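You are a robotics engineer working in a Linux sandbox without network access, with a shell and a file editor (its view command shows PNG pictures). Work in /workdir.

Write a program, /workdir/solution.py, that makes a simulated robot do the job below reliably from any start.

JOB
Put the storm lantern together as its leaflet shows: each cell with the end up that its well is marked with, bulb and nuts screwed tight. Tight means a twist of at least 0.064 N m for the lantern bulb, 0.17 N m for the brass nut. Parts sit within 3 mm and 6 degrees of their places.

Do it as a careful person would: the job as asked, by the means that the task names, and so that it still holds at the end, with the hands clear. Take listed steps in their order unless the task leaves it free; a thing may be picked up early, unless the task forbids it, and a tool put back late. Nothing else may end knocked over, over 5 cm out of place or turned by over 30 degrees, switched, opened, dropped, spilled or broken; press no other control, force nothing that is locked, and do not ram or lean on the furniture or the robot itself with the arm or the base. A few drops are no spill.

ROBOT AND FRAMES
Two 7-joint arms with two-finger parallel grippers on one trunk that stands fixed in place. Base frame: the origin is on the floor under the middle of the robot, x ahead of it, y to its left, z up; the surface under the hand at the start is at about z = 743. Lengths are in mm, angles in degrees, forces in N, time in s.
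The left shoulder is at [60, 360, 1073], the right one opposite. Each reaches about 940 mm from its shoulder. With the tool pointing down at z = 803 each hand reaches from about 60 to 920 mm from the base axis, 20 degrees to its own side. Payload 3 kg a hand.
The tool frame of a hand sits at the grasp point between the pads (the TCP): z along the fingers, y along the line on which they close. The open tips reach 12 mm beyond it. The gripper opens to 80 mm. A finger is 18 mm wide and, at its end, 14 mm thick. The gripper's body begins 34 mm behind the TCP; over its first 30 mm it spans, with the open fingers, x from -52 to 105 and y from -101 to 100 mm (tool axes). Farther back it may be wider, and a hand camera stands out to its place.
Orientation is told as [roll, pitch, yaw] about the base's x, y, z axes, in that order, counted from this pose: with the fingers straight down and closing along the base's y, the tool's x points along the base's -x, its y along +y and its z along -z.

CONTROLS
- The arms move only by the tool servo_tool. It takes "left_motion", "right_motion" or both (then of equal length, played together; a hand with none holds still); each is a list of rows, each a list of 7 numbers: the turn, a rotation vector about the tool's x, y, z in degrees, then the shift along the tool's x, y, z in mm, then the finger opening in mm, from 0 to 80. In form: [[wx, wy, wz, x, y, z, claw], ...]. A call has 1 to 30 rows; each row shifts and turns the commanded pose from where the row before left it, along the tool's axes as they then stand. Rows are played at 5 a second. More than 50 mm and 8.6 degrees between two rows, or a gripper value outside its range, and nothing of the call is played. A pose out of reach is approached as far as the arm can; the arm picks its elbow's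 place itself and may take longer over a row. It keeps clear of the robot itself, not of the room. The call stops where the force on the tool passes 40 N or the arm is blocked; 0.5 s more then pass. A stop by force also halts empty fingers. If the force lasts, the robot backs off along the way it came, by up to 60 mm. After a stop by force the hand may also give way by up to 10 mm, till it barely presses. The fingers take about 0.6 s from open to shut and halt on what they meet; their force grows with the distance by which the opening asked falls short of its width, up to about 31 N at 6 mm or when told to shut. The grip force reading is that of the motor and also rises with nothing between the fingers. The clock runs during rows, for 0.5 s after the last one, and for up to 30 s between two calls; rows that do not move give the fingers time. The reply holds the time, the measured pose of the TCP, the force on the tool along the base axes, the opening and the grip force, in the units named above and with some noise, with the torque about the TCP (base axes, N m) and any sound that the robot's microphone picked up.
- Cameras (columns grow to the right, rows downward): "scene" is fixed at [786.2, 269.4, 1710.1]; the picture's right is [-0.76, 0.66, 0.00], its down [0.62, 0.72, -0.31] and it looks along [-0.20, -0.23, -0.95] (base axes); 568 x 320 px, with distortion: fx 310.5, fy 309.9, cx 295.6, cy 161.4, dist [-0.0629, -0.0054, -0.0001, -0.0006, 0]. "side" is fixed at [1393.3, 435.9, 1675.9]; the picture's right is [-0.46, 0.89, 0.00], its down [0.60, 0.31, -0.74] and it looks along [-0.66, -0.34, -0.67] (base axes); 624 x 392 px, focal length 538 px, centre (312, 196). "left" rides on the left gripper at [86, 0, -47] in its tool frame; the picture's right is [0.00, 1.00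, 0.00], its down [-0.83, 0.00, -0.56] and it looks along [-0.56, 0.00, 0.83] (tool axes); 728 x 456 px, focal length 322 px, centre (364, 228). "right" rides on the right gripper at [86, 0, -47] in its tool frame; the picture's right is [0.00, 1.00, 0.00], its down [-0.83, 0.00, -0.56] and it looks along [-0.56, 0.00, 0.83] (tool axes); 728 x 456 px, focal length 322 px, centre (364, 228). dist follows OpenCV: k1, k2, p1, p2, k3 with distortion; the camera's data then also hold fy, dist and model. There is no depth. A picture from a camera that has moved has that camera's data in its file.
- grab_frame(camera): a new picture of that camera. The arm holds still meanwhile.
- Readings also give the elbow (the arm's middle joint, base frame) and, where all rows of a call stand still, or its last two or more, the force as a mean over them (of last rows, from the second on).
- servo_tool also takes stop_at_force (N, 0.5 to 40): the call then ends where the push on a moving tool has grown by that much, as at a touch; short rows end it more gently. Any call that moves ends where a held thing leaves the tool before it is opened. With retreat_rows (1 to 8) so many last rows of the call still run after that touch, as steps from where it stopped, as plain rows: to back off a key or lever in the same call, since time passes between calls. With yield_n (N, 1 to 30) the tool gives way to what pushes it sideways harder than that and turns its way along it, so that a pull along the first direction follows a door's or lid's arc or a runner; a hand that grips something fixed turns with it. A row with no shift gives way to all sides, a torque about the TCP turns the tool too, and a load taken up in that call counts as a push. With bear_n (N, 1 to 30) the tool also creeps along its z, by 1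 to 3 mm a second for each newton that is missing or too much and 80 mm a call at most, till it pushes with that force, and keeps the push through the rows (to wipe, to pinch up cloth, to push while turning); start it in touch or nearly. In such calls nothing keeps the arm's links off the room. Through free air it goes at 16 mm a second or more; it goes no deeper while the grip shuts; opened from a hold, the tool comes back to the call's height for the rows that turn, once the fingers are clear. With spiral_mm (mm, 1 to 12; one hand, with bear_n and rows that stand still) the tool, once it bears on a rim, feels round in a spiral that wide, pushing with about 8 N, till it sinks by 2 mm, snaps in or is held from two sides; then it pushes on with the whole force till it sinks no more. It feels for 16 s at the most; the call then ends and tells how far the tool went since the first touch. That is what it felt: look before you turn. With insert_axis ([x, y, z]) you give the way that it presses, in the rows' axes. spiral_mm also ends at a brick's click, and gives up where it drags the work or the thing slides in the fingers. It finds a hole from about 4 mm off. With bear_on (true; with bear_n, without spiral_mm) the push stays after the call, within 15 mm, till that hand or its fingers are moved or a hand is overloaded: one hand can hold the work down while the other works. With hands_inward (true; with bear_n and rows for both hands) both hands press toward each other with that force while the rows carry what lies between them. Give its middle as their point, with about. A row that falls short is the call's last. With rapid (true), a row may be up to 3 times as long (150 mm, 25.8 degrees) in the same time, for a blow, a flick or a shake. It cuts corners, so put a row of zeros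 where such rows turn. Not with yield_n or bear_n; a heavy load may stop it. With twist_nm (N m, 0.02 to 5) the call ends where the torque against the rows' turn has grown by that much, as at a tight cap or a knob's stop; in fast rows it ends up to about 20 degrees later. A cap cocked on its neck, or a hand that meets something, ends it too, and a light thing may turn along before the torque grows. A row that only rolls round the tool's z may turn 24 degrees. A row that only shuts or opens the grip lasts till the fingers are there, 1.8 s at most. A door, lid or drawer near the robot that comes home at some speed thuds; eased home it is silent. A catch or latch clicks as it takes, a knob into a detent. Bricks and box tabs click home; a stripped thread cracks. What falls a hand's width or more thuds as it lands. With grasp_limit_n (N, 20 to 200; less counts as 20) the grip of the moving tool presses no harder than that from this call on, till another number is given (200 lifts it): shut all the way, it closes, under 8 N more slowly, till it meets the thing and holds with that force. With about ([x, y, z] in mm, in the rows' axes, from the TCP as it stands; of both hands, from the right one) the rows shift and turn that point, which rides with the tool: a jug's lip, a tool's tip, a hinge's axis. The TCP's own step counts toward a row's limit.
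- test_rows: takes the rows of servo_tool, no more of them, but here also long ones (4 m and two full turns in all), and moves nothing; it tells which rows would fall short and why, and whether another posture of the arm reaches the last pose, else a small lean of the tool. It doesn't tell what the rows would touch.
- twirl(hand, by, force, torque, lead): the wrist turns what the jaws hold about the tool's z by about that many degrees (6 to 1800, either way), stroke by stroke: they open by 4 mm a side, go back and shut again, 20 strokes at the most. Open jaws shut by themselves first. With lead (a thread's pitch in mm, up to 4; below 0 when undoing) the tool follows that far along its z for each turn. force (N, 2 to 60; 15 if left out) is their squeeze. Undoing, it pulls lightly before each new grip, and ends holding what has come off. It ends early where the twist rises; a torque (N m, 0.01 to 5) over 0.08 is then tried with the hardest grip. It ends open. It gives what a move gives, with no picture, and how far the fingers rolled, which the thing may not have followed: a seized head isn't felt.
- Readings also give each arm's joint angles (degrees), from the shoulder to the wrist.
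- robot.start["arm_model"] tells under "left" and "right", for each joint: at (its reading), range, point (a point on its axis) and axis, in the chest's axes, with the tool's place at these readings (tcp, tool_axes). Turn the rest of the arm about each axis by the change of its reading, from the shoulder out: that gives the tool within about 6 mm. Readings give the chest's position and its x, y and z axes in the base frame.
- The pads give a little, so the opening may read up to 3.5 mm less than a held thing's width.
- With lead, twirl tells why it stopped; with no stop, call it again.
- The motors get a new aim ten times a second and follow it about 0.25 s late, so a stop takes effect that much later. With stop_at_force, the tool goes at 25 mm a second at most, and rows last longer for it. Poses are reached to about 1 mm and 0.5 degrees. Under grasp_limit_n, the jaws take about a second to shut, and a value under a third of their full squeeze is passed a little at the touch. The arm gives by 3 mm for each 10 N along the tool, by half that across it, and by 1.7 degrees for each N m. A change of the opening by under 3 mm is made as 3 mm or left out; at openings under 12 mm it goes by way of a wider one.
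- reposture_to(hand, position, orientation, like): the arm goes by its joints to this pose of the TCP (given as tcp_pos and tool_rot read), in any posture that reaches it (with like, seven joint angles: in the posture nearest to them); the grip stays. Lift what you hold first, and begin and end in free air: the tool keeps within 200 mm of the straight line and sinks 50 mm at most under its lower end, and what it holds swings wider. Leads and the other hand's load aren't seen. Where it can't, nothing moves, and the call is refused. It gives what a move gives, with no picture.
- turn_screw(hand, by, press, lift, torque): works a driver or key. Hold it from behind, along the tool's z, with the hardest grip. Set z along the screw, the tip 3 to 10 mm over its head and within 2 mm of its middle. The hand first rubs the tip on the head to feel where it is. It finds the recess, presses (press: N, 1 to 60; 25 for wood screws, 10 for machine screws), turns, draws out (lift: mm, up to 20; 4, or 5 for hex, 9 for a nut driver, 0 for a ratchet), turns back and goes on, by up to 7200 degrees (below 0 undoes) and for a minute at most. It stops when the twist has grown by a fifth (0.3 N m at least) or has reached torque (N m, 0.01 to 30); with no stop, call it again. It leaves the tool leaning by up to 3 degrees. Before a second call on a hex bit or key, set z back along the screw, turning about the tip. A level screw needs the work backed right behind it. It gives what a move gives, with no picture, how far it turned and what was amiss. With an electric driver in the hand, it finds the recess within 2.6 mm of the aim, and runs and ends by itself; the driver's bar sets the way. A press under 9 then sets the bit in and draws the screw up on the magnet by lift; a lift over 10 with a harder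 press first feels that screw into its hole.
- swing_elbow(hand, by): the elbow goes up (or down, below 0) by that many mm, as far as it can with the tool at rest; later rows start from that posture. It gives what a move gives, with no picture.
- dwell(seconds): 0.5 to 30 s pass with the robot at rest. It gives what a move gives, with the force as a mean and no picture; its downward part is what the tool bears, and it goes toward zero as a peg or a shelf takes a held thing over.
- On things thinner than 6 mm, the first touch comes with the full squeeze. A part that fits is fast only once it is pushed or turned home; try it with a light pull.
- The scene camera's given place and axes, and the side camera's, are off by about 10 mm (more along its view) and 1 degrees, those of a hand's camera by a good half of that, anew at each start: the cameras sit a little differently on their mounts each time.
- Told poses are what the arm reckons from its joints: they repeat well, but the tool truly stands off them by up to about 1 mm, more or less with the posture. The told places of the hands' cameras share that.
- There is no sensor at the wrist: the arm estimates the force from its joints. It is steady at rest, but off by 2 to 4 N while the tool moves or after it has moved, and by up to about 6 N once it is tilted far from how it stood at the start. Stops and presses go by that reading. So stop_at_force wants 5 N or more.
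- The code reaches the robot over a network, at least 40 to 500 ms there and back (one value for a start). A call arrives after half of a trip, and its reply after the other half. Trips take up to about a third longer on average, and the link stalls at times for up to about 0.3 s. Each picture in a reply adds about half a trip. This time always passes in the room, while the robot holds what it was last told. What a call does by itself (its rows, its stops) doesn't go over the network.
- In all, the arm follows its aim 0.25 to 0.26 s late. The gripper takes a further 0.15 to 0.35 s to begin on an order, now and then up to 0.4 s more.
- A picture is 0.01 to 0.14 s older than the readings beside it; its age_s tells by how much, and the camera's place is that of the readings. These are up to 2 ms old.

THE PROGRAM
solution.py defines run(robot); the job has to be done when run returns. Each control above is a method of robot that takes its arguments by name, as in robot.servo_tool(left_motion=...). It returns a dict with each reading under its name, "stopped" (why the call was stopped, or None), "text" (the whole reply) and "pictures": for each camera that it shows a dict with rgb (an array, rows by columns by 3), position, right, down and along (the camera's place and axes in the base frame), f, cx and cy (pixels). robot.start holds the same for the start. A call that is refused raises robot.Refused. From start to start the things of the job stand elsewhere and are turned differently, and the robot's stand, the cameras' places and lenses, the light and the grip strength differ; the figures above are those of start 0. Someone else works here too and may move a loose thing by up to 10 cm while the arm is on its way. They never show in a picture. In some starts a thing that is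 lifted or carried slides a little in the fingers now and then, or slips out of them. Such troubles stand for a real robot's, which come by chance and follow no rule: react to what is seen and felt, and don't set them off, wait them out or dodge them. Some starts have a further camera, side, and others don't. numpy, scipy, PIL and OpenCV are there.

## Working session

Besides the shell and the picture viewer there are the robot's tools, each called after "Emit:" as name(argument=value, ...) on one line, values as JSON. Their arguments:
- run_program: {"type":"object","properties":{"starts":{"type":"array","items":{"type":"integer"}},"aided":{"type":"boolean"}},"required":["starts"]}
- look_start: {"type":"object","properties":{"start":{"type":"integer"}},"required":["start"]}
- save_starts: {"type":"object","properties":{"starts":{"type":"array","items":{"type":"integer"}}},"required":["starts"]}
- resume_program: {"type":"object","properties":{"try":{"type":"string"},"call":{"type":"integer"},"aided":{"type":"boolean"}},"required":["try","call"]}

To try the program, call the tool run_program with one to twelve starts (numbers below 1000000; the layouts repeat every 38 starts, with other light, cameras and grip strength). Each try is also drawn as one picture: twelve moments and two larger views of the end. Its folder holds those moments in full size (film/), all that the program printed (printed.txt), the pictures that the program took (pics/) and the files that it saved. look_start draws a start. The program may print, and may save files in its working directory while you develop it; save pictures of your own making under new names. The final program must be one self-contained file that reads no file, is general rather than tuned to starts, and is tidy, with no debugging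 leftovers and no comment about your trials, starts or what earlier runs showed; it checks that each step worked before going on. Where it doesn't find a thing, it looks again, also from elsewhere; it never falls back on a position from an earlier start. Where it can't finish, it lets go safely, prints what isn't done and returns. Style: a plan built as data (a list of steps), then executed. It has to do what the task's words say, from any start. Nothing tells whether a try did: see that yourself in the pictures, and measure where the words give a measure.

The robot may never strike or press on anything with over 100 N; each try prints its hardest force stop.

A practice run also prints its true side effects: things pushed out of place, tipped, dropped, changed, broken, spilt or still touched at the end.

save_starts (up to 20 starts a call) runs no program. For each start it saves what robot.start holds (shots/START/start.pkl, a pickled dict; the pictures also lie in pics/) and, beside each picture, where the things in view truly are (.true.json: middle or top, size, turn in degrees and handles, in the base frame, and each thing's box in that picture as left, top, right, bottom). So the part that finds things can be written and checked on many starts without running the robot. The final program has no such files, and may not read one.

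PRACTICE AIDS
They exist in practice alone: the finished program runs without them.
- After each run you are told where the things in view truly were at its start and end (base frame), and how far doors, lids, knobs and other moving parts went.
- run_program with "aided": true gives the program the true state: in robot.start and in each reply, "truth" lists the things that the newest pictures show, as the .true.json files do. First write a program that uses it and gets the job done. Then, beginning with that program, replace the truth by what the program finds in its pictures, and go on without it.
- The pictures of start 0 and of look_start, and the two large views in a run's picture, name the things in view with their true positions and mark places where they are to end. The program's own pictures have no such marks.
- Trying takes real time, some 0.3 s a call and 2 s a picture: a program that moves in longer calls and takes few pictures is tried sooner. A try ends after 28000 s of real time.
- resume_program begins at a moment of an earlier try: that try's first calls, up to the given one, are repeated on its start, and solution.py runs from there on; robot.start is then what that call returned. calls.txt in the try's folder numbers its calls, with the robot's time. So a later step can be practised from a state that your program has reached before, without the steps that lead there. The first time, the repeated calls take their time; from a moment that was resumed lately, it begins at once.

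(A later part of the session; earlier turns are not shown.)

Emit:
run_program(starts=[0,1,2,3,4,5,6,7,8,10,11,12], aided=true)

```text
start 0: the program ran to its end; ended at 447 s after 267 calls; force stops 0; side effects: none; picture: runs/022_start0/film.png
truly, at the start (base frame, mm): lantern base middle [562.0, -34.0, 829.0], turned -73.0 degrees; lantern cell middle [792.0, 155.0, 774.0], turned 101.0 degrees; lantern cell middle [731.0, 157.0, 774.0], turned 51.0 degrees; lantern cell middle [765.0, 93.0, 774.0], turned -156.0 degrees; lantern cell middle [745.0, -35.0, 774.0], turned 150.0 degrees; battery lid middle [733.0, -149.0, 765.0], turned -17.0 degrees; reflector cone middle [631.0, 104.0, 751.0], turned -74.0 degrees; lantern globe middle [339.0, 145.0, 781.0], turned 129.0 degrees; lantern hood middle [355.0, -87.0, 770.0], turned 63.0 degrees; lantern bulb middle [442.0, 67.0, 758.0], turned 10.0 degrees; brass nut middle [423.0, 129.0, 751.0], turned 75.0 degrees; brass nut middle [352.0, 65.0, 751.0], turned -94.0 degrees; storm lantern leaflet middle [525.0, -369.0, 873.0], turned 170.0 degrees; spinner crank middle [700.0, -564.0, 1028.0], turned to 0.0 degrees (shut 0.0, open 360.0)
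truly, at the end (base frame, mm): lantern base middle [562.0, -33.0, 829.0], turned -73.0 degrees; lantern cell middle [547.0, -62.0, 780.0], turned 176.0 degrees; lantern cell middle [534.0, -18.0, 780.0], turned 12.0 degrees; lantern cell middle [578.0, -4.0, 780.0], turned -122.0 degrees; lantern cell middle [592.0, -49.0, 780.0], turned -114.0 degrees; battery lid middle [700.0, 11.0, 765.0], turned -120.0 degrees; reflector cone middle [631.0, 104.0, 751.0], turned -74.0 degrees; lantern globe middle [339.0, 145.0, 781.0], turned 129.0 degrees; lantern hood middle [355.0, -87.0, 770.0], turned 63.0 degrees; lantern bulb middle [442.0, 67.0, 758.0], turned 10.0 degrees; brass nut middle [423.0, 129.0, 751.0], turned 75.0 degrees; brass nut middle [352.0, 65.0, 751.0], turned -94.0 degrees; storm lantern leaflet middle [525.0, -369.0, 873.0], turned 170.0 degrees; spinner crank middle [700.0, -564.0, 1028.0], turned to 0.0 degrees (shut 0.0, open 360.0)
truly, parts that move: spinner crank turns from 0 (shut) to 360 (open) degrees: 0 at the start, 0 to 0 on the way, 0 at the end
lantern [ 0.13 -0.15 -0.43] [562.5 -33.8 742.4|t0.1 y106.9] 0.69 4
348 #54 regard cell [ 0.43  0.2  -0.17] [-0.16  0.22 -0.03] 0.68
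348 #54 lantern [-0.49  0.15  0.1 ] [562.5 -34.3 742.5|t0.1 y107.0] 0.68 4
349 #55 regard cell [ 0.54 -0.21 -0.26] [-0.03  0.18  0.01] 0.69
349 #55 lantern [0.4  0.01 0.23] [562.4 -33.9 742.7|t0.2 y107.0] 0.6 4
353 #55 down 34 None 34.12 [ 2.6 -1.5  0.8]
356 #55 down 10 None 9.92 [-0.6  1.   0. ]
357 #55 down 6 None 5.72 [-0.6  1.3  1.9]
358 #55 STEP press that cell home k7 call 212
366 #55 press -0.16 [-3.4 -4.9 18.4]
368 #56 lantern [-0.31 -0.69  0.26] [563.1 -34.0 743.0|t0.0 y107.0] 0.68 4
368 #56 inspect cell 0.69 1.48 0.67
368 #56 STEP put on the battery lid k8 call 219
368 #56 route battery lid right [733.2 -149.5 742.3|t0.2 y163.2] 5.27 26.2 False False
372 #57 pick look battery lid [733.4 -149.3 742.6|t0.1 y163.1] 0.69
374 #58 pick look battery lid [733.4 -149.4 742.4|t0.2 y163.2] 0.65
Trouble as I put on the battery lid: the fingers met something on their way to the battery lid.
378 #58 TROUBLE pick:1384 < fetch:1464 < enter:1562 < put_in:1611 < attempt:1759
383 #58 route battery lid right [733.4 -149.4 742.4|t0.2 y163.2] 5.27 26.2 False False
394 #59 pick look battery lid [732.8 -149.3 743.6|t0.1 y163.3] 0.73
396 #60 pick look battery lid [732.9 -149.6 743.0|t0.1 y163.3] 0.73
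403 #60 closed battery lid 25.1 31.2 [-0.1 -0.4  1. ]
404 #61 regard battery lid [ 0.29 -0.38 -0.05] [ 0.17 -0.14 -0.02] 0.6
411 #62 lantern [-2.07 -2.82  0.39] [566.4 -35.2 743.3|t0.0 y106.4] 0.44 11
412 #63 regard battery lid [-0.16  0.14  0.09] [-0.22  0.03  0.17] 0.64
Trouble as I put on the battery lid: the lantern does not show where it stood.
412 #63 TROUBLE sight_lantern:1044 < approach:1534 < enter:1567 < put_in:1611 < attempt:1759
Trouble as I put on the battery lid: the lantern does not show where it stood.
417 #64 TROUBLE sight_lantern:1044 < approach:1528 < enter:1567 < put_in:1611 < attempt:1759
Trouble as I put on the battery lid: the lantern does not show where it stood.
422 #65 TROUBLE sight_lantern:1044 < approach:1528 < enter:1567 < put_in:1611 < attempt:1759
432 #66 regard battery lid [-0.24  0.09  0.1 ] [-0.06  0.26 -0.17] 0.52
Not done: put on the battery lid; put on the reflector cone; set the bulb in its socket; screw the bulb tight; put on the globe; put on the hood; set the first nut on its rod; run the first nut down; set the second nut on its rod; screw the second nut tight; screw the first nut tight.
real 629 cpu 44

start 1: the program ran to its end; ended at 406 s after 259 calls; force stops 0; side effects: none; picture: runs/022_start1/film.png
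truly, at the start (base frame, mm): lantern base middle [532.0, -87.0, 829.0], turned 92.0 degrees; lantern cell middle [818.0, 155.0, 774.0], turned 92.0 degrees; lantern cell middle [715.0, 118.0, 774.0], turned -175.0 degrees; lantern cell middle [741.0, 65.0, 774.0], turned -166.0 degrees; lantern cell middle [551.0, 87.0, 774.0], turned 150.0 degrees; battery lid middle [702.0, -57.0, 765.0], turned -155.0 degrees; reflector cone middle [479.0, 29.0, 751.0], turned -166.0 degrees; lantern globe middle [294.0, 105.0, 781.0], turned 111.0 degrees; lantern hood middle [349.0, -99.0, 770.0], turned 27.0 degrees; lantern bulb middle [379.0, 52.0, 758.0], turned 134.0 degrees; brass nut middle [641.0, 127.0, 751.0], turned -113.0 degrees; brass nut middle [642.0, 78.0, 751.0], turned -119.0 degrees; storm lantern leaflet middle [490.0, -384.0, 873.0], turned 178.0 degrees; large tier middle [907.0, 97.0, 756.0], turned 180.0 degrees; largest tier middle [915.0, -123.0, 756.0], turned 180.0 degrees
truly, at the end (base frame, mm): lantern base middle [532.0, -87.0, 829.0], turned 92.0 degrees; lantern cell middle [511.0, -111.0, 780.0], turned -10.0 degrees; lantern cell middle [557.0, -109.0, 780.0], turned -92.0 degrees; lantern cell middle [555.0, -63.0, 780.0], turned -137.0 degrees; lantern cell middle [509.0, -65.0, 780.0], turned -4.0 degrees; battery lid middle [680.0, -30.0, 765.0], turned -150.0 degrees; reflector cone middle [479.0, 29.0, 751.0], turned -166.0 degrees; lantern globe middle [294.0, 105.0, 781.0], turned 111.0 degrees; lantern hood middle [349.0, -99.0, 770.0], turned 27.0 degrees; lantern bulb middle [379.0, 52.0, 758.0], turned 134.0 degrees; brass nut middle [641.0, 127.0, 751.0], turned -113.0 degrees; brass nut middle [642.0, 78.0, 751.0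], turned -119.0 degrees; storm lantern leaflet middle [490.0, -384.0, 873.0], turned 178.0 degrees; spinner crank middle [700.0, -564.0, 1028.0], turned to 0.0 degrees (shut 0.0, open 360.0)
truly, parts that move: spinner crank turns from 0 (shut) to 360 (open) degrees: 0 at the start, 0 to 0 on the way, 0 at the end
45  0.02] 0.94
312 #55 pass [ 0.02 -0.01  1.  ] [ 1.64  0.1  -0.29] 0.81
314 #56 pass [0.01 0.   1.  ] [ 0.07 -0.46 -0.16] 0.77
318 #56 closed cell 32.3 31.4 [ 1.9 -2.2 -1.2]
320 #57 regard cell [ 0.48  0.17 -0.43] [ 0.13 -0.07  0.01] 0.7
330 #58 lantern [-0.09 -0.22 -0.37] [532.6 -86.4 743.1|t0.1 y92.4] 0.8 4
332 #59 regard cell [1.24 0.18 1.16] [-0.07 -2.03  0.03] 0.68
332 #59 lantern [0.13 0.31 0.2 ] [532.3 -86.3 743.3|t0.0 y92.5] 0.81 4
333 #60 regard cell [-0.01 -0.16  0.03] [-0.04  0.08 -0.08] 0.65
333 #60 lantern [-0.03 -0.18  0.06] [532.5 -86.3 743.4|t0.1 y92.6] 0.77 4
337 #60 down 34 None 34.41 [ 0.  -0.6  0. ]
339 #60 down 10 None 10.11 [ 0.2 -0.3 -0.5]
341 #60 down 6 None 5.51 [ 0.9 -0.2  0.2]
342 #60 STEP press that cell home k7 call 213
349 #60 press -0.08 [-5.  -3.3 17.2]
352 #61 lantern [-0.14 -0.36 -0.14] [532.9 -86.5 743.2|t0.2 y92.4] 0.78 4
352 #61 inspect cell 0.7 -0.11 0.67
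352 #61 STEP put on the battery lid k8 call 220
352 #61 route battery lid right [701.4 -57.5 744.0|t0.3 y25.5] 5.09 26.2 False False
358 #62 pick look battery lid [701.9 -56.0 743.7|t0.2 y25.7] 0.77
360 #63 pick look battery lid [702.1 -56.0 743.6|t0.1 y25.7] 0.74
366 #63 closed battery lid 25.5 30.7 [ 0.6 -1.9 -0.9]
367 #64 regard battery lid [ 0.07  0.19 -0.17] [0.16 0.04 0.06] 0.65
373 #65 lantern [ 0.   -0.65  0.24] [533.5 -86.4 743.5|t0.0 y92.6] 0.75 4
374 #66 regard battery lid [ 0.08 -0.02  0.  ] [-0.14  0.09 -0.03] 0.67
Trouble as I put on the battery lid: the lantern does not show where it stood.
374 #66 TROUBLE sight_lantern:1044 < approach:1534 < enter:1567 < put_in:1611 < attempt:1759
Trouble as I put on the battery lid: the lantern does not show where it stood.
379 #67 TROUBLE sight_lantern:1044 < approach:1528 < enter:1567 < put_in:1611 < attempt:1759
Trouble as I put on the battery lid: the lantern does not show where it stood.
383 #68 TROUBLE sight_lantern:1044 < approach:1528 < enter:1567 < put_in:1611 < attempt:1759
Trouble as I put on the battery lid: the lantern does not show where it stood.
388 #69 TROUBLE sight_lantern:1044 < approach:1528 < enter:1567 < put_in:1611 < attempt:1759
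396 #70 regard battery lid [0.07 0.18 0.11] [ 0.05 -0.04  0.02] 0.62
Not done: put on the battery lid; put on the reflector cone; set the bulb in its socket; screw the bulb tight; put on the globe; put on the hood; set the first nut on its rod; run the first nut down; set the second nut on its rod; screw the second nut tight; screw the first nut tight.
real 601 cpu 46

start 2: the program ran to its end; ended at 426 s after 262 calls; force stops 0; side effects: none; picture: runs/022_start2/film.png
truly, at the start (base frame, mm): lantern base middle [499.0, -63.0, 829.0], turned -17.0 degrees; lantern cell middle [796.0, 126.0, 774.0], turned -99.0 degrees; lantern cell middle [610.0, 157.0, 774.0], turned -119.0 degrees; lantern cell middle [851.0, 45.0, 774.0], turned 8.0 degrees; lantern cell middle [691.0, 130.0, 774.0], turned -131.0 degrees; battery lid middle [721.0, -51.0, 765.0], turned 102.0 degrees; reflector cone middle [412.0, 131.0, 751.0], turned 176.0 degrees; lantern globe middle [333.0, 119.0, 781.0], turned 6.0 degrees; lantern hood middle [333.0, -25.0, 770.0], turned 97.0 degrees; lantern bulb middle [490.0, 73.0, 758.0], turned -170.0 degrees; brass nut middle [487.0, 163.0, 751.0], turned -137.0 degrees; brass nut middle [645.0, 73.0, 751.0], turned 10.0 degrees; storm lantern leaflet middle [664.0, -317.0, 873.0], turned -172.0 degrees; spinner crank middle [700.0, -514.0, 1028.0], turned to 0.0 degrees (shut 0.0, open 360.0); salad oil bottle middle [880.0, -520.0, 999.0], turned 80.0 degrees; salad spinner middle [700.0, -673.0, 980.0], turned 90.0 degrees
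truly, at the end (base frame, mm): lantern base middle [499.0, -63.0, 829.0], turned -17.0 degrees; lantern cell middle [483.0, -35.0, 780.0], turned 58.0 degrees; lantern cell middle [471.0, -79.0, 780.0], turned -176.0 degrees; lantern cell middle [514.0, -92.0, 780.0], turned -83.0 degrees; lantern cell middle [528.0, -48.0, 780.0], turned 18.0 degrees; battery lid middle [701.0, -49.0, 765.0], turned -31.0 degrees; reflector cone middle [412.0, 131.0, 751.0], turned 176.0 degrees; lantern globe middle [333.0, 119.0, 781.0], turned 6.0 degrees; lantern hood middle [333.0, -25.0, 770.0], turned 97.0 degrees; lantern bulb middle [490.0, 73.0, 758.0], turned -170.0 degrees; brass nut middle [487.0, 163.0, 751.0], turned -137.0 degrees; brass nut middle [645.0, 73.0, 751.0], turned 10.0 degrees; spinner crank middle [700.0, -514.0, 1028.0], turned to 0.0 degrees (shut 0.0, open 360.0)
truly, parts that move: spinner crank turns from 0 (shut) to 360 (open) degrees: 0 at the start, 0 to 0 on the way, 0 at the end
0.1 y163.6] 0.79 4
331 #55 down 34 stopped in row 9 (right hand): 37.86 [ 4.7  2.2 -0.2]
334 #55 down 10 None 9.67 [ 5.3  2.7 -0.3]
335 #55 down 6 None 6.57 [ 4.3  2.1 -0.3]
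337 #55 STEP press that cell home k7 call 206
344 #55 press -0.32 [ 1.8 -0.8 15.6]
348 #56 lantern [ 0.15 -0.17  0.81] [499.6 -63.0 743.8|t0.1 y163.4] 0.81 4
348 #56 inspect cell 0.67 0.75 0.67
348 #56 STEP put on the battery lid k8 call 215
348 #56 route battery lid right [720.7 -50.5 742.4|t0.2 y102.1] 5.09 26.2 False False
359 #57 pick look battery lid [721.1 -50.2 743.1|t0.1 y102.0] 0.8
361 #58 pick look battery lid [720.9 -50.3 743.3|t0.1 y102.1] 0.77
366 #58 closed battery lid 25.5 25.8 [0.1 0.2 1.3]
367 #59 regard battery lid [0.09 0.45 0.02] [-0.05  0.13  0.06] 0.66
373 #60 lantern [-0.76  0.4   0.91] [500.2 -63.6 744.7|t0.0 y163.6] 0.66 4
374 #61 regard battery lid [ 0.09  0.04 -0.11] [ 0.05 -0.13  0.11] 0.65
374 #61 lantern [-4.78  3.02 -1.61] [503.9 -67.8 743.1|t0.1 y164.2] 0.3 11
377 #62 regard battery lid [-0.06 -0.03  0.16] [-0.09 -0.08  2.21] 0.64
Trouble as I put on the battery lid: the lantern does not show where it stood.
377 #62 TROUBLE sight_lantern:1044 < approach:1534 < enter:1567 < put_in:1611 < attempt:1759
Trouble as I put on the battery lid: the lantern does not show where it stood.
386 #63 TROUBLE sight_lantern:1044 < approach:1528 < enter:1567 < put_in:1611 < attempt:1759
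Trouble as I put on the battery lid: the lantern does not show where it stood.
390 #64 TROUBLE sight_lantern:1044 < approach:1528 < enter:1567 < put_in:1611 < attempt:1759
Trouble as I put on the battery lid: the lantern does not show where it stood.
395 #65 TROUBLE sight_lantern:1044 < approach:1528 < enter:1567 < put_in:1611 < attempt:1759
401 #65 CALL 249 servo_tool stopped in row 6 (right hand): the held thing left the tool; the commanded pose is now the measured one ['heard: thud']
Trouble as I take the hands clear: the right arm stopped in row 6 (right hand): the held thing left the tool; the commanded pose is now the measured one.
402 #65 TROUBLE move:818 < put_down:1440 < retire:1496 < attempt:1759
415 #68 search battery lid 170 [('[701.1 -48.6 743.2|t0.1 y149.3]', 0.8274521672411368)]
Not done: put on the battery lid; put on the reflector cone; set the bulb in its socket; screw the bulb tight; put on the globe; put on the hood; set the first nut on its rod; run the first nut down; set the second nut on its rod; screw the second nut tight; screw the first nut tight.
real 618 cpu 42

start 3: the program ran to its end; ended at 424 s after 252 calls; force stops 1, the hardest at 40 N; side effects: none; picture: runs/022_start3/film.png
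truly, at the start (base frame, mm): lantern base middle [501.0, -126.0, 829.0], turned -180.0 degrees; lantern cell middle [784.0, 84.0, 774.0], turned 7.0 degrees; lantern cell middle [693.0, 158.0, 774.0], turned 93.0 degrees; lantern cell middle [784.0, 0.0, 774.0], turned -164.0 degrees; lantern cell middle [598.0, 105.0, 774.0], turned 138.0 degrees; battery lid middle [755.0, -151.0, 765.0], turned 102.0 degrees; reflector cone middle [662.0, 21.0, 751.0], turned -79.0 degrees; lantern globe middle [319.0, 31.0, 781.0], turned -12.0 degrees; lantern hood middle [330.0, -150.0, 770.0], turned 65.0 degrees; lantern bulb middle [408.0, 88.0, 758.0], turned -135.0 degrees; brass nut middle [414.0, -17.0, 751.0], turned 113.0 degrees; brass nut middle [295.0, 161.0, 751.0], turned 96.0 degrees; storm lantern leaflet middle [536.0, -383.0, 873.0], turned 173.0 degrees; salad oil bottle middle [880.0, -570.0, 999.0], turned 80.0 degrees
truly, at the end (base frame, mm): lantern base middle [502.0, -126.0, 829.0], turned -180.0 degrees; lantern cell middle [478.0, -102.0, 780.0], turned -66.0 degrees; lantern cell middle [479.0, -149.0, 780.0], turned 53.0 degrees; lantern cell middle [525.0, -149.0, 780.0], turned 151.0 degrees; lantern cell middle [524.0, -102.0, 780.0], turned -52.0 degrees; battery lid middle [540.0, 70.0, 765.0], turned 0.0 degrees; reflector cone middle [662.0, 21.0, 751.0], turned -79.0 degrees; lantern globe middle [319.0, 31.0, 781.0], turned -12.0 degrees; lantern hood middle [330.0, -150.0, 770.0], turned 65.0 degrees; lantern bulb middle [408.0, 88.0, 758.0], turned -135.0 degrees; brass nut middle [414.0, -17.0, 751.0], turned 113.0 degrees; brass nut middle [295.0, 161.0, 751.0], turned 96.0 degrees; storm lantern leaflet middle [536.0, -383.0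, 873.0], turned 173.0 degrees; spinner crank middle [700.0, -564.0, 1028.0], turned to 0.0 degrees (shut 0.0, open 360.0)
truly, parts that move: spinner crank turns from 0 (shut) to 360 (open) degrees: 0 at the start, 0 to 0 on the way, 0 at the end
ped in row 8 (right hand): 38.49 [ 1.6 -1.5  2.1]
346 #55 down 13 stopped in row 3 (right hand): 37.69 [ 3.1 -1.4  2.2]
352 #55 down 9 None 9.29 [ 1.  -2.6  1.1]
353 #55 STEP press that cell home k7 call 208
360 #55 press 0.26 [ 0.3 -1.3  3. ]
361 #56 lantern [ 0.3  -0.33  0.18] [502.6 -124.7 743.2|t0.1 y0.3] 0.8 4
361 #56 inspect cell 0.7 0.73 0.67
361 #56 STEP put on the battery lid k8 call 214
361 #56 route battery lid right [756.5 -150.0 742.3|t0.1 y102.1] 4.95 26.2 False False
367 #57 pick look battery lid [755.9 -149.9 743.7|t0.1 y102.2] 0.81
369 #58 pick look battery lid [756.1 -149.8 743.4|t0.1 y102.2] 0.76
372 #58 CALL 221 servo_tool stopped in row 1 (right hand): the force on the tool passed its limit at 40 N (the readings are from after the stop); the commanded pose is now the measured one []
373 #58 closed battery lid 25.5 29.3 [-0.5  1.   3.2]
373 #58 CALL 222 servo_tool stopped in row 2 (right hand): the held thing left the tool; the commanded pose is now the measured one []
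Trouble as I put on the battery lid: the right arm stopped in row 2 (right hand): the held thing left the tool; the commanded pose is now the measured one.
374 #58 TROUBLE move:818 < pick:1386 < fetch:1464 < enter:1562 < put_in:1611 < attempt:1759
381 #59 lantern [ 0.13  0.66 -0.42] [502.7 -124.1 742.8|t0.1 y0.4] 0.79 4
382 #60 regard battery lid [ 0.51  1.19 -0.11] [ 1.16 -0.95 -0.07] 0.33
382 #60 regard battery lid [0.58 0.72 2.61] [-0.26 -0.03  0.01] 0.71
382 #60 lantern [-0.79  0.68 -0.48] [501.9 -123.4 742.3|t0.1 y0.4] 0.75 4
384 #61 regard battery lid [-0.01 -0.02 -0.01] [0.   0.01 0.11] 0.72
Trouble as I put on the battery lid: the lantern does not show where it stood.
384 #61 TROUBLE sight_lantern:1044 < approach:1534 < enter:1567 < put_in:1611 < attempt:1759
Trouble as I put on the battery lid: the lantern does not show where it stood.
392 #62 TROUBLE sight_lantern:1044 < approach:1528 < enter:1567 < put_in:1611 < attempt:1759
Trouble as I put on the battery lid: the lantern does not show where it stood.
396 #63 TROUBLE sight_lantern:1044 < approach:1528 < enter:1567 < put_in:1611 < attempt:1759
409 #64 regard battery lid [ 0.06 -0.15  0.04] [ 0.14 -0.04 -0.1 ] 0.63
Not done: put on the battery lid; put on the reflector cone; set the bulb in its socket; screw the bulb tight; put on the globe; put on the hood; set the first nut on its rod; run the first nut down; set the second nut on its rod; screw the second nut tight; screw the first nut tight.
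real 616 cpu 44

start 4: the program ran to its end; ended at 439 s after 284 calls; force stops 0; side effects: none; picture: runs/022_start4/film.png
truly, at the start (base frame, mm): lantern base middle [621.0, -124.0, 829.0], turned -113.0 degrees; lantern cell middle [830.0, 62.0, 774.0], turned -92.0 degrees; lantern cell middle [779.0, 115.0, 774.0], turned 93.0 degrees; lantern cell middle [896.0, 62.0, 774.0], turned 171.0 degrees; lantern cell middle [613.0, 34.0, 774.0], turned -25.0 degrees; battery lid middle [793.0, -83.0, 765.0], turned 70.0 degrees; reflector cone middle [697.0, 162.0, 751.0], turned -86.0 degrees; lantern globe middle [388.0, 149.0, 781.0], turned 38.0 degrees; lantern hood middle [450.0, 9.0, 770.0], turned -109.0 degrees; lantern bulb middle [520.0, 148.0, 758.0], turned 63.0 degrees; brass nut middle [694.0, 103.0, 751.0], turned -63.0 degrees; brass nut middle [715.0, 29.0, 751.0], turned 7.0 degrees; storm lantern leaflet middle [731.0, -392.0, 873.0], turned 175.0 degrees; spinner crank middle [800.0, -564.0, 1028.0], turned to 0.0 degrees (shut 0.0, open 360.0)
truly, at the end (base frame, mm): lantern base middle [620.0, -125.0, 829.0], turned -112.0 degrees; lantern cell middle [650.0, -112.0, 780.0], turned 90.0 degrees; lantern cell middle [633.0, -154.0, 780.0], turned 105.0 degrees; lantern cell middle [590.0, -137.0, 780.0], turned -144.0 degrees; lantern cell middle [607.0, -95.0, 780.0], turned -178.0 degrees; battery lid middle [599.0, 51.0, 765.0], turned -60.0 degrees; reflector cone middle [697.0, 162.0, 751.0], turned -86.0 degrees; lantern globe middle [388.0, 149.0, 781.0], turned 38.0 degrees; lantern hood middle [450.0, 9.0, 770.0], turned -109.0 degrees; lantern bulb middle [520.0, 148.0, 758.0], turned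 63.0 degrees; brass nut middle [694.0, 103.0, 751.0], turned -63.0 degrees; brass nut middle [715.0, 29.0, 751.0], turned 7.0 degrees
truly, parts that move: spinner crank turns from 0 (shut) to 360 (open) degrees: 0 at the start, 0 to 0 on the way, 0 at the end
0.08] 0.97
330 #56 pass [ 0.02 -0.02  1.  ] [ 0.65 -0.33  1.17] 0.67
331 #57 pass [0.01 0.   1.  ] [-0.01 -0.77 -0.01] 0.7
335 #57 closed cell 32.2 44.5 [-1.8 -0.1  2.1]
338 #58 regard cell [ 0.79  0.23 -0.48] [ 0.48 -0.21 -0.02] 0.73
350 #59 lantern [0.13 0.35 0.14] [619.9 -124.9 743.1|t0.1 y67.8] 0.84 4
354 #60 regard cell [-0.6   0.5   0.21] [ 0.45 -1.06  0.06] 0.73
354 #60 lantern [-0.06 -0.58  0.23] [620.4 -125.1 743.3|t0.1 y67.9] 0.85 4
355 #61 regard cell [ 1.81 -0.68  0.81] [-1.03 -0.71 -0.05] 0.67
355 #61 lantern [-0.03  0.13 -0.02] [620.2 -125.1 743.3|t0.1 y67.9] 0.84 4
359 #61 down 34 None 33.6 [ 0.7 -1.2  1.1]
361 #61 down 13 None 13.7 [1.2 1.1 0.8]
362 #61 down 9 None 9.1 [1.  0.5 1.6]
363 #61 STEP press that cell home k7 call 231
371 #61 press -0.45 [-3.1  0.8 18.5]
374 #62 lantern [ 0.38  0.29 -0.3 ] [620.1 -124.7 743.0|t0.1 y67.8] 0.83 4
374 #62 inspect cell 0.73 -0.14 1.0
374 #62 STEP put on the battery lid k8 call 239
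374 #62 route battery lid right [792.7 -84.1 743.3|t0.3 y69.5] 9.56 26.2 False False
381 #63 pick look battery lid [792.5 -83.2 743.8|t0.1 y69.5] 0.79
383 #64 pick look battery lid [792.7 -83.4 743.6|t0.2 y69.5] 0.76
390 #64 closed battery lid 24.9 44.8 [-0.2 -0.9  1.3]
391 #65 regard battery lid [-1.11  0.61  0.26] [-0.28 -0.45  0.  ] 0.64
401 #66 lantern [ 0.65  1.68 -0.83] [618.8 -123.4 742.2|t0.0 y67.7] 0.51 11
402 #67 regard battery lid [-0.21  0.13 -0.38] [ 0.03  0.14 -0.04] 0.69
Trouble as I put on the battery lid: the lantern does not show where it stood.
402 #67 TROUBLE sight_lantern:1044 < approach:1534 < enter:1567 < put_in:1611 < attempt:1759
Trouble as I put on the battery lid: the lantern does not show where it stood.
406 #68 TROUBLE sight_lantern:1044 < approach:1528 < enter:1567 < put_in:1611 < attempt:1759
Trouble as I put on the battery lid: the lantern does not show where it stood.
411 #69 TROUBLE sight_lantern:1044 < approach:1528 < enter:1567 < put_in:1611 < attempt:1759
Trouble as I put on the battery lid: the lantern does not show where it stood.
415 #70 TROUBLE sight_lantern:1044 < approach:1528 < enter:1567 < put_in:1611 < attempt:1759
424 #71 regard battery lid [-0.24  0.24  0.16] [0.25 0.22 0.08] 0.61
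Not done: put on the battery lid; put on the reflector cone; set the bulb in its socket; screw the bulb tight; put on the globe; put on the hood; set the first nut on its rod; run the first nut down; set the second nut on its rod; screw the second nut tight; screw the first nut tight.
real 637 cpu 44

start 5: the program ran to its end; ended at 515 s after 320 calls; force stops 0; side effects: none; picture: runs/022_start5/film.png
truly, at the start (base frame, mm): lantern base middle [612.0, -52.0, 829.0], turned -176.0 degrees; lantern cell middle [826.0, 91.0, 774.0], turned 33.0 degrees; lantern cell middle [673.0, 84.0, 774.0], turned 122.0 degrees; lantern cell middle [792.0, -114.0, 774.0], turned -43.0 degrees; lantern cell middle [741.0, 104.0, 774.0], turned -173.0 degrees; battery lid middle [787.0, -13.0, 765.0], turned -179.0 degrees; reflector cone middle [677.0, 198.0, 751.0], turned 147.0 degrees; lantern globe middle [458.0, 128.0, 781.0], turned 22.0 degrees; lantern hood middle [414.0, -8.0, 770.0], turned 77.0 degrees; lantern bulb middle [545.0, 126.0, 758.0], turned -121.0 degrees; brass nut middle [392.0, 224.0, 751.0], turned -8.0 degrees; brass nut middle [600.0, 215.0, 751.0], turned 152.0 degrees; storm lantern leaflet middle [626.0, -319.0, 873.0], turned -169.0 degrees; spinner crank middle [750.0, -514.0, 1028.0], turned to 0.0 degrees (shut 0.0, open 360.0)
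truly, at the end (base frame, mm): lantern base middle [612.0, -52.0, 829.0], turned -176.0 degrees; lantern cell middle [589.0, -31.0, 780.0], turned -84.0 degrees; lantern cell middle [634.0, -27.0, 780.0], turned 70.0 degrees; lantern cell middle [636.0, -74.0, 780.0], turned -7.0 degrees; lantern cell middle [591.0, -77.0, 780.0], turned 141.0 degrees; battery lid middle [460.0, -190.0, 764.0], turned 90.0 degrees; reflector cone middle [677.0, 198.0, 751.0], turned 147.0 degrees; lantern globe middle [458.0, 128.0, 781.0], turned 22.0 degrees; lantern hood middle [414.0, -8.0, 770.0], turned 77.0 degrees; lantern bulb middle [545.0, 126.0, 758.0], turned -121.0 degrees; brass nut middle [392.0, 224.0, 751.0], turned -8.0 degrees; brass nut middle [600.0, 215.0, 751.0], turned 152.0 degrees; storm lantern leaflet middle [636.0, -345.0, 873.0], turned -165.0 degrees; spinner crank middle [750.0, -514.0, 1028.0], turned to 0.0 degrees (shut 0.0, open 360.0)
truly, parts that move: spinner crank turns from 0 (shut) to 360 (open) degrees: 0 at the start, 0 to 0 on the way, 0 at the end
n the battery lid: the fingers shut to 42 mm on the battery lid.
399 #63 TROUBLE close_on:1352 < pick:1385 < fetch:1464 < enter:1562 < put_in:1611 < attempt:1759
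403 #63 route battery lid left [785.9 -12.2 742.1|t0.4 y1.1] 6.9 26.2 False True
408 #64 not confirmed battery lid [785.9 -12.2 742.1|t0.4 y1.1] [787.4 -12.0 742.1|t0.4 y1.9] 0.07
408 #64 pick look battery lid [785.9 -12.2 742.1|t0.4 y1.1] 0.07
423 #67 search battery lid 170 [('[800.5 -63.1 742.4|t0.0 y-1.4]', 0.8303997414035014)]
423 #67 route battery lid right [800.5 -63.1 742.4|t0.0 y-1.4] 5.25 26.2 False True
432 #68 pick look battery lid [800.6 -63.3 743.3|t0.1 y-1.3] 0.81
435 #69 pick look battery lid [800.4 -63.3 743.4|t0.1 y-1.3] 0.76
439 #69 closed battery lid 25.2 45.0 [2.7 1.2 4.7]
441 #70 regard battery lid [-0.28  0.36 -0.07] [-0.05  0.24 -0.3 ] 0.62
448 #71 regard battery lid [-0.17 -0.33  0.28] [-1.   -1.16 -1.8 ] 0.34
448 #71 regard battery lid [ 0.23 -0.05 -0.35] [-0.16 -5.04 -3.54] 0.64
456 #71 route battery lid right [520.0 -210.0 743.0|t0.0 y-30.0] 4.5 26.2 False False
460 #72 pick look battery lid [522.3 -210.6 742.4|t0.4 y-28.9] 0.8
463 #73 pick look battery lid [522.3 -210.4 742.3|t1.0 y-28.8] 0.77
468 #73 closed battery lid 25.6 45.1 [-0.3  1.4  1.7]
470 #74 regard battery lid [-0.35 -0.58  0.31] [-0.55  0.04 -0.25] 0.63
478 #75 lantern [-0.61 -0.17 -0.94] [612.4 -52.8 742.1|t0.1 y3.8] 0.83 4
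479 #76 regard battery lid [-0.07  0.01  0.06] [0.09 0.1  0.1 ] 0.71
479 #76 lantern [-3.21  1.09  0.37] [609.2 -51.9 742.5|t0.1 y3.8] 0.35 11
482 #77 regard battery lid [ 0.04 -0.07 -0.05] [0.14 0.02 0.07] 0.73
Trouble as I put on the battery lid: the lantern does not show where it stood.
482 #77 TROUBLE sight_lantern:1044 < approach:1534 < enter:1567 < put_in:1611 < attempt:1759
Trouble as I put on the battery lid: the lantern does not show where it stood.
489 #78 TROUBLE sight_lantern:1044 < approach:1528 < enter:1567 < put_in:1611 < attempt:1759
Trouble as I put on the battery lid: the lantern does not show where it stood.
494 #79 TROUBLE sight_lantern:1044 < approach:1528 < enter:1567 < put_in:1611 < attempt:1759
503 #80 regard battery lid [-0.09  0.19 -0.18] [ 0.09 -0.33 -0.17] 0.69
Not done: put on the battery lid; put on the reflector cone; set the bulb in its socket; screw the bulb tight; put on the globe; put on the hood; set the first nut on its rod; run the first nut down; set the second nut on its rod; screw the second nut tight; screw the first nut tight.
real 750 cpu 71

start 6: the program ran to its end; ended at 412 s after 264 calls; force stops 0; side effects: none; picture: runs/022_start6/film.png
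truly, at the start (base frame, mm): lantern base middle [578.0, -148.0, 829.0], turned 121.0 degrees; lantern cell middle [725.0, 33.0, 774.0], turned -147.0 degrees; lantern cell middle [402.0, 31.0, 774.0], turned 66.0 degrees; lantern cell middle [813.0, 70.0, 774.0], turned -65.0 degrees; lantern cell middle [650.0, 3.0, 774.0], turned 151.0 degrees; battery lid middle [757.0, -114.0, 765.0], turned -30.0 degrees; reflector cone middle [717.0, 110.0, 751.0], turned -148.0 degrees; lantern globe middle [303.0, 67.0, 781.0], turned -111.0 degrees; lantern hood middle [386.0, -147.0, 770.0], turned -110.0 degrees; lantern bulb middle [571.0, 148.0, 758.0], turned 66.0 degrees; brass nut middle [356.0, 162.0, 751.0], turned -157.0 degrees; brass nut middle [534.0, -3.0, 751.0], turned -146.0 degrees; storm lantern leaflet middle [646.0, -386.0, 873.0], turned -172.0 degrees; spinner crank middle [750.0, -564.0, 1028.0], turned to 0.0 degrees (shut 0.0, open 360.0)
truly, at the end (base frame, mm): lantern base middle [578.0, -148.0, 829.0], turned 121.0 degrees; lantern cell middle [586.0, -116.0, 780.0], turned -131.0 degrees; lantern cell middle [547.0, -141.0, 780.0], turned -3.0 degrees; lantern cell middle [570.0, -180.0, 780.0], turned 146.0 degrees; lantern cell middle [610.0, -155.0, 780.0], turned -104.0 degrees; battery lid middle [720.0, -29.0, 765.0], turned 0.0 degrees; reflector cone middle [717.0, 110.0, 751.0], turned -148.0 degrees; lantern globe middle [303.0, 67.0, 781.0], turned -111.0 degrees; lantern hood middle [386.0, -147.0, 770.0], turned -110.0 degrees; lantern bulb middle [571.0, 148.0, 758.0], turned 66.0 degrees; brass nut middle [356.0, 162.0, 751.0], turned -157.0 degrees; brass nut middle [534.0, -3.0, 751.0], turned -146.0 degrees; storm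 lantern leaflet middle [646.0, -386.0, 873.0], turned -172.0 degrees
truly, parts that move: spinner crank turns from 0 (shut) to 360 (open) degrees: 0 at the start, 0 to 0 on the way, 0 at the end
8 1.6 2.4]
308 #52 regard cell [ 0.52  0.18 -0.11] [ 0.4  -0.31  0.01] 0.71
319 #53 lantern [-0.23 -0.12 -0.35] [577.7 -149.1 742.5|t0.0 y121.3] 0.83 4
321 #54 regard cell [-0.03  0.32 -0.25] [ 0.37 -0.25  0.08] 0.71
321 #54 lantern [-0.36  0.04  0.19] [577.8 -149.4 742.7|t0.0 y121.4] 0.79 4
323 #55 regard cell [ 0.07 -0.13  0.16] [ 0.09  0.2  -0.02] 0.69
323 #55 lantern [ 0.12 -0.14 -0.09] [577.9 -149.2 742.6|t0.1 y121.3] 0.75 4
326 #55 down 34 None 34.33 [ 3.4 -0.4 -0.8]
329 #55 down 10 None 9.32 [0.6 0.7 0.2]
330 #55 down 6 None 6.33 [ 0.6  0.3 -0.1]
332 #55 STEP press that cell home k7 call 209
338 #55 press -0.37 [-0.4 -1.  13.3]
341 #56 lantern [0.34 0.48 0.4 ] [577.3 -149.2 743.0|t0.1 y121.3] 0.8 4
341 #56 inspect cell 0.66 -0.05 1.0
341 #56 STEP put on the battery lid k8 call 216
341 #56 route battery lid right [756.6 -115.2 742.3|t0.2 y149.5] 5.24 26.2 False False
351 #57 pick look battery lid [756.9 -115.0 743.1|t0.1 y149.6] 0.8
354 #58 pick look battery lid [757.0 -115.1 742.7|t0.1 y149.6] 0.74
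359 #58 closed battery lid 25.6 29.0 [ 2.2 -0.1 -0.7]
361 #59 regard battery lid [-0.02 -0.08 -0.22] [0.04 0.03 0.12] 0.65
370 #60 lantern [0.85 1.15 0.75] [575.9 -149.0 743.8|t0.1 y121.2] 0.64 4
371 #61 regard battery lid [-0.06  0.1  -0.21] [-0.31  0.08 -0.14] 0.64
371 #61 lantern [ 1.26  4.46 -0.77] [571.4 -150.3 743.0|t0.1 y120.8] 0.29 11
375 #62 regard battery lid [ 0.01 -0.08  0.12] [ 0.2  -0.05  0.09] 0.66
Trouble as I put on the battery lid: the lantern does not show where it stood.
375 #62 TROUBLE sight_lantern:1044 < approach:1534 < enter:1567 < put_in:1611 < attempt:1759
Trouble as I put on the battery lid: the lantern does not show where it stood.
381 #63 TROUBLE sight_lantern:1044 < approach:1528 < enter:1567 < put_in:1611 < attempt:1759
Trouble as I put on the battery lid: the lantern does not show where it stood.
386 #64 TROUBLE sight_lantern:1044 < approach:1528 < enter:1567 < put_in:1611 < attempt:1759
Trouble as I put on the battery lid: the lantern does not show where it stood.
390 #65 TROUBLE sight_lantern:1044 < approach:1528 < enter:1567 < put_in:1611 < attempt:1759
399 #66 regard battery lid [ 0.08 -0.13  0.21] [-0.09  0.08 -0.08] 0.64
Not done: put on the battery lid; put on the reflector cone; set the bulb in its socket; screw the bulb tight; put on the globe; put on the hood; set the first nut on its rod; run the first nut down; set the second nut on its rod; screw the second nut tight; screw the first nut tight.
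real 576 cpu 41

start 7: the program ran to its end; ended at 461 s after 253 calls; force stops 0; side effects: none; picture: runs/022_start7/film.png
truly, at the start (base frame, mm): lantern base middle [642.0, -23.0, 829.0], turned -91.0 degrees; lantern cell middle [868.0, 191.0, 774.0], turned -134.0 degrees; lantern cell middle [805.0, 120.0, 774.0], turned -44.0 degrees; lantern cell middle [872.0, 76.0, 774.0], turned 80.0 degrees; lantern cell middle [737.0, 110.0, 774.0], turned -66.0 degrees; battery lid middle [791.0, -37.0, 765.0], turned -179.0 degrees; reflector cone middle [623.0, 173.0, 751.0], turned 178.0 degrees; lantern globe middle [328.0, 161.0, 781.0], turned -179.0 degrees; lantern hood middle [408.0, -2.0, 770.0], turned -134.0 degrees; lantern bulb middle [655.0, 97.0, 758.0], turned -102.0 degrees; brass nut middle [686.0, 221.0, 750.0], turned 33.0 degrees; brass nut middle [540.0, 108.0, 751.0], turned 137.0 degrees; storm lantern leaflet middle [696.0, -329.0, 873.0], turned -169.0 degrees; spinner crank middle [750.0, -514.0, 1028.0], turned to 0.0 degrees (shut 0.0, open 360.0)
truly, at the end (base frame, mm): lantern base middle [642.0, -23.0, 829.0], turned -91.0 degrees; lantern cell middle [666.0, -1.0, 780.0], turned 18.0 degrees; lantern cell middle [665.0, -47.0, 780.0], turned -7.0 degrees; lantern cell middle [619.0, -45.0, 780.0], turned 133.0 degrees; lantern cell middle [620.0, 0.0, 780.0], turned -168.0 degrees; battery lid middle [791.0, -37.0, 765.0], turned -179.0 degrees; reflector cone middle [623.0, 173.0, 751.0], turned 178.0 degrees; lantern globe middle [328.0, 161.0, 781.0], turned -179.0 degrees; lantern hood middle [408.0, -2.0, 770.0], turned -134.0 degrees; lantern bulb middle [655.0, 97.0, 758.0], turned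 -102.0 degrees; brass nut middle [686.0, 221.0, 750.0], turned 33.0 degrees; brass nut middle [540.0, 108.0, 751.0], turned 137.0 degrees; storm lantern leaflet middle [696.0, -329.0, 873.0], turned -169.0 degrees; largest tier middle [965.0, -73.0, 756.0], turned 180.0 degrees
truly, parts that move: spinner crank turns from 0 (shut) to 360 (open) degrees: 0 at the start, 0 to 0 on the way, 0 at the end
7  3.1  2.5]
371 #58 regard cell [ 0.72  0.18 -0.19] [-0.23 -0.22 -0.01] 0.74
387 #59 lantern [-0.83 -0.6  -0.36] [641.6 -23.3 743.2|t0.2 y88.9] 0.79 4
392 #60 regard cell [-0.94  0.24  0.56] [ 0.62 -0.11  0.06] 0.72
392 #60 lantern [ 0.32 -0.08  0.26] [641.7 -23.0 743.5|t0.0 y89.0] 0.79 4
395 #61 regard cell [ 1.03 -0.04 -0.47] [0.15 0.39 0.  ] 0.71
395 #61 lantern [-0.06 -0.07 -0.  ] [641.8 -23.0 743.5|t0.1 y89.0] 0.75 4
400 #61 down 34 None 33.8 [ 0.3 -1.9  0.8]
402 #61 down 10 None 10.3 [-0.7 -0.1 -1.1]
404 #61 down 6 None 6.0 [-1.1 -0.3  0.2]
405 #61 STEP press that cell home k7 call 215
413 #61 press -0.48 [-4.4 -5.  17.8]
416 #62 lantern [-0.13 -0.13  0.15] [641.9 -23.2 743.6|t0.1 y89.0] 0.74 4
416 #62 inspect cell 0.7 1.44 0.5
416 #62 STEP put on the battery lid k8 call 222
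416 #62 route battery lid right [790.4 -35.9 742.5|t0.1 y0.8] 8.04 26.2 False True
Trouble as I put on the battery lid: the right arm falls short of its goal.
426 #62 TROUBLE move:823 < travel:925 < go:941 < pick:1370 < fetch:1464 < enter:1562 < put_in:1611 < attempt:1759
Trouble as I put on the battery lid: the right arm falls short of its goal.
431 #62 TROUBLE move:823 < withdraw:1361 < back_off:1484 < recover:1488 < attempt:1758
Trouble as I put on the battery lid: the right arm falls short of its goal.
436 #62 TROUBLE move:823 < withdraw:1361 < back_off:1484 < recover:1488 < attempt:1758
Trouble as I put on the battery lid: the right arm falls short of its goal.
441 #62 TROUBLE move:823 < withdraw:1361 < back_off:1484 < recover:1488 < attempt:1758
Trouble as I take the hands clear: the right arm falls short of its goal.
446 #62 TROUBLE move:823 < withdraw:1361 < back_off:1484 < retire:1493 < attempt:1759
Trouble as I take the hands clear: the right arm falls short of its goal.
451 #62 TROUBLE move:823 < withdraw:1361 < back_off:1484 < recover:1488 < attempt:1758
Trouble as I take the hands clear: the right arm falls short of its goal.
456 #62 TROUBLE move:823 < withdraw:1361 < back_off:1484 < recover:1488 < attempt:1758
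Trouble as I take the hands clear: the right arm falls short of its goal.
461 #62 TROUBLE move:823 < withdraw:1361 < back_off:1484 < recover:1488 < attempt:1758
Not done: put on the battery lid; put on the reflector cone; set the bulb in its socket; screw the bulb tight; put on the globe; put on the hood; set the first nut on its rod; run the first nut down; set the second nut on its rod; screw the second nut tight; screw the first nut tight.
real 606 cpu 49

start 8: the program ran to its end; ended at 421 s after 260 calls; force stops 0; side effects: none; picture: runs/022_start8/film.png
truly, at the start (base frame, mm): lantern base middle [618.0, 82.0, 829.0], turned -6.0 degrees; lantern cell middle [796.0, 203.0, 774.0], turned 157.0 degrees; lantern cell middle [628.0, 206.0, 774.0], turned 6.0 degrees; lantern cell middle [774.0, 85.0, 774.0], turned -95.0 degrees; lantern cell middle [636.0, -87.0, 774.0], turned 10.0 degrees; battery lid middle [781.0, -64.0, 765.0], turned 174.0 degrees; reflector cone middle [550.0, -96.0, 751.0], turned 38.0 degrees; lantern globe middle [347.0, 118.0, 781.0], turned -162.0 degrees; lantern hood middle [389.0, -23.0, 770.0], turned -86.0 degrees; lantern bulb middle [492.0, 66.0, 758.0], turned 61.0 degrees; brass nut middle [415.0, 193.0, 751.0], turned 34.0 degrees; brass nut middle [484.0, -37.0, 751.0], turned 13.0 degrees; storm lantern leaflet middle [586.0, -326.0, 873.0], turned 168.0 degrees; spinner crank middle [750.0, -514.0, 1028.0], turned to 0.0 degrees (shut 0.0, open 360.0)
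truly, at the end (base frame, mm): lantern base middle [618.0, 82.0, 829.0], turned -6.0 degrees; lantern cell middle [598.0, 107.0, 780.0], turned 7.0 degrees; lantern cell middle [593.0, 61.0, 780.0], turned -53.0 degrees; lantern cell middle [638.0, 56.0, 780.0], turned 79.0 degrees; lantern cell middle [644.0, 102.0, 780.0], turned 172.0 degrees; battery lid middle [760.0, -29.0, 765.0], turned -30.0 degrees; reflector cone middle [550.0, -96.0, 751.0], turned 38.0 degrees; lantern globe middle [347.0, 118.0, 781.0], turned -162.0 degrees; lantern hood middle [389.0, -23.0, 770.0], turned -86.0 degrees; lantern bulb middle [492.0, 66.0, 758.0], turned 61.0 degrees; brass nut middle [415.0, 193.0, 751.0], turned 34.0 degrees; brass nut middle [484.0, -37.0, 751.0], turned 13.0 degrees; storm lantern leaflet middle [586.0, -326.0, 873.0], turned 168.0 degrees; spinner crank middle [750.0, -514.0, 1028.0], turned to 0.0 degrees (shut 0.0, open 360.0)
truly, parts that move: spinner crank turns from 0 (shut) to 360 (open) degrees: 0 at the start, 0 to 0 on the way, 0 at the end
-0.  ] 0.74
306 #50 pass [0. 0. 1.] [-0.63 -0.66  0.74] 0.77
308 #51 pass [ 0.03 -0.    1.  ] [ 1.43  0.96 -0.83] 0.7
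312 #51 closed cell 32.5 23.0 [-1.9 -0.5  3. ]
316 #52 regard cell [ 0.63 -0.09 -0.76] [-0.14 -0.25 -0.01] 0.69
331 #53 lantern [-0.15 -0.45 -0.08] [617.7 81.4 743.1|t0.2 y173.9] 0.84 4
332 #54 regard cell [-0.72 -0.3   0.59] [ 0.25 -0.43 -0.06] 0.67
332 #54 lantern [-0.4   0.19 -0.08] [618.1 81.2 743.1|t0.1 y174.0] 0.85 4
334 #55 regard cell [ 0.89  0.1  -0.49] [-0.17  0.52  0.  ] 0.71
334 #55 lantern [-0.02  0.21 -0.06] [618.1 81.0 743.0|t0.1 y174.1] 0.71 4
337 #55 down 34 None 34.13 [-0.4  0.1  2.3]
339 #55 down 13 None 13.03 [-0.8 -0.6  2.3]
341 #55 down 9 None 9.53 [ 0.3 -1.   3.1]
342 #55 STEP press that cell home k7 call 207
350 #55 press 0.08 [-2.8 -2.1 16.5]
353 #56 lantern [ 0.44 -0.53  0.35] [617.7 81.6 743.3|t0.1 y173.9] 0.77 4
353 #56 inspect cell 0.69 0.43 0.5
353 #56 STEP put on the battery lid k8 call 216
353 #56 route battery lid right [781.3 -64.8 742.9|t0.2 y173.8] 9.54 26.2 False False
362 #57 pick look battery lid [780.8 -64.8 743.6|t0.2 y173.8] 0.82
366 #58 pick look battery lid [781.1 -64.7 743.5|t0.2 y173.7] 0.76
372 #58 closed battery lid 24.9 22.8 [-0.7 -0.3  1.7]
374 #59 regard battery lid [ 0.08 -0.03  0.01] [ 0.06 -0.06 -0.  ] 0.7
380 #60 lantern [ 1.62  0.86 -0.4 ] [616.0 80.9 742.9|t0.1 y174.0] 0.67 4
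382 #61 regard battery lid [0.01 0.01 0.09] [ 0.07  0.02 -0.01] 0.71
Trouble as I put on the battery lid: the lantern does not show where it stood.
382 #61 TROUBLE sight_lantern:1044 < approach:1534 < enter:1567 < put_in:1611 < attempt:1759
Trouble as I put on the battery lid: the lantern does not show where it stood.
386 #62 TROUBLE sight_lantern:1044 < approach:1528 < enter:1567 < put_in:1611 < attempt:1759
Trouble as I put on the battery lid: the lantern does not show where it stood.
391 #63 TROUBLE sight_lantern:1044 < approach:1528 < enter:1567 < put_in:1611 < attempt:1759
Trouble as I put on the battery lid: the lantern does not show where it stood.
395 #64 TROUBLE sight_lantern:1044 < approach:1528 < enter:1567 < put_in:1611 < attempt:1759
406 #65 regard battery lid [ 0.03 -0.04 -0.07] [ 0.21 -0.07  0.04] 0.7
Not done: put on the battery lid; put on the reflector cone; set the bulb in its socket; screw the bulb tight; put on the globe; put on the hood; set the first nut on its rod; run the first nut down; set the second nut on its rod; screw the second nut tight; screw the first nut tight.
real 598 cpu 47

start 10: the program ran to its end; ended at 200 s after 106 calls; force stops 0; side effects: none; picture: runs/022_start10/film.png
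truly, at the start (base frame, mm): lantern base middle [535.0, -58.0, 829.0], turned 104.0 degrees; lantern cell middle [759.0, 110.0, 774.0], turned 144.0 degrees; lantern cell middle [412.0, 206.0, 774.0], turned 10.0 degrees; lantern cell middle [820.0, 118.0, 774.0], turned 107.0 degrees; lantern cell middle [678.0, 50.0, 774.0], turned 142.0 degrees; battery lid middle [722.0, -70.0, 765.0], turned 29.0 degrees; reflector cone middle [644.0, 165.0, 751.0], turned -68.0 degrees; lantern globe middle [490.0, 120.0, 781.0], turned 60.0 degrees; lantern hood middle [326.0, -49.0, 770.0], turned -63.0 degrees; lantern bulb middle [600.0, 79.0, 758.0], turned -10.0 degrees; brass nut middle [299.0, 166.0, 751.0], turned 86.0 degrees; brass nut middle [291.0, 98.0, 751.0], turned 32.0 degrees; storm lantern leaflet middle [650.0, -321.0, 873.0], turned -171.0 degrees; spinner crank middle [700.0, -514.0, 1028.0], turned to 0.0 degrees (shut 0.0, open 360.0)
truly, at the end (base frame, mm): lantern base middle [535.0, -58.0, 829.0], turned 103.0 degrees; lantern cell middle [759.0, 110.0, 774.0], turned 144.0 degrees; lantern cell middle [412.0, 206.0, 774.0], turned 10.0 degrees; lantern cell middle [820.0, 118.0, 774.0], turned 107.0 degrees; lantern cell middle [507.0, -41.0, 780.0], turned 51.0 degrees; battery lid middle [722.0, -70.0, 765.0], turned 29.0 degrees; reflector cone middle [644.0, 165.0, 751.0], turned -68.0 degrees; lantern globe middle [490.0, 120.0, 781.0], turned 60.0 degrees; lantern hood middle [326.0, -49.0, 770.0], turned -63.0 degrees; lantern bulb middle [600.0, 79.0, 758.0], turned -10.0 degrees; brass nut middle [299.0, 166.0, 751.0], turned 86.0 degrees; brass nut middle [291.0, 98.0, 751.0], turned 32.0 degrees
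truly, parts that move: spinner crank turns from 0 (shut) to 360 (open) degrees: 0 at the start, 0 to 0 on the way, 0 at the end
.48 0.01 0.89] [535.2 -57.6 743.9|t0.1 y103.5] 0.83 4
134 #26 regard cell [ 0.32  0.11 -0.09] [-0.18  0.18  0.01] 0.77
134 #26 lantern [-0.21 -0.34 -0.42] [535.5 -57.7 743.5|t0.1 y103.5] 0.76 4
138 #26 down 34 None 34.59 [-0.9  0.5 -1.2]
140 #26 down 13 None 12.49 [-1.8  0.3 -0.6]
142 #26 down 9 None 9.19 [-2.   0.1 -0.3]
143 #26 STEP press that cell home k1 call 67
151 #26 press 0.03 [-3.8  3.9 19.5]
154 #27 lantern [ 0.23  0.17 -0.12] [535.3 -57.5 743.3|t0.1 y103.5] 0.73 4
154 #27 inspect cell 0.89 0.55 1.0
154 #27 STEP put in a cell with its plus end up k2 call 74
154 #27 route cell right [411.8 206.9 744.0|t0.4 y0.0] 11.03 32.4 False False
Trouble as I put in a cell with its plus end up: the right arm falls short of its goal.
167 #27 TROUBLE move:823 < travel:925 < go:941 < pick:1370 < fetch:1464 < enter:1562 < put_in:1611 < attempt:1759
Trouble as I put in a cell with its plus end up: the right arm falls short of its goal.
172 #27 TROUBLE move:823 < withdraw:1361 < back_off:1484 < recover:1488 < attempt:1758
Trouble as I put in a cell with its plus end up: the right arm falls short of its goal.
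177 #27 TROUBLE move:823 < withdraw:1361 < back_off:1484 < recover:1488 < attempt:1758
Trouble as I put in a cell with its plus end up: the right arm falls short of its goal.
181 #27 TROUBLE move:823 < withdraw:1361 < back_off:1484 < recover:1488 < attempt:1758
Trouble as I take the hands clear: the right arm falls short of its goal.
186 #27 TROUBLE move:823 < withdraw:1361 < back_off:1484 < retire:1493 < attempt:1759
Trouble as I take the hands clear: the right arm falls short of its goal.
191 #27 TROUBLE move:823 < withdraw:1361 < back_off:1484 < recover:1488 < attempt:1758
Trouble as I take the hands clear: the right arm falls short of its goal.
196 #27 TROUBLE move:823 < withdraw:1361 < back_off:1484 < recover:1488 < attempt:1758
Trouble as I take the hands clear: the right arm falls short of its goal.
200 #27 TROUBLE move:823 < withdraw:1361 < back_off:1484 < recover:1488 < attempt:1758
Not done: put in a cell with its plus end up; press that cell home; put in a cell with its minus end up; press that cell home; put in a cell with its minus end up; press that cell home; put on the battery lid; put on the reflector cone; set the bulb in its socket; screw the bulb tight; put on the globe; put on the hood; set the first nut on its rod; run the first nut down; set the second nut on its rod; screw the second nut tight; screw the first nut tight.
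real 326 cpu 36

start 11: the program ran to its end; ended at 540 s after 294 calls; force stops 0; side effects: none; picture: runs/022_start11/film.png
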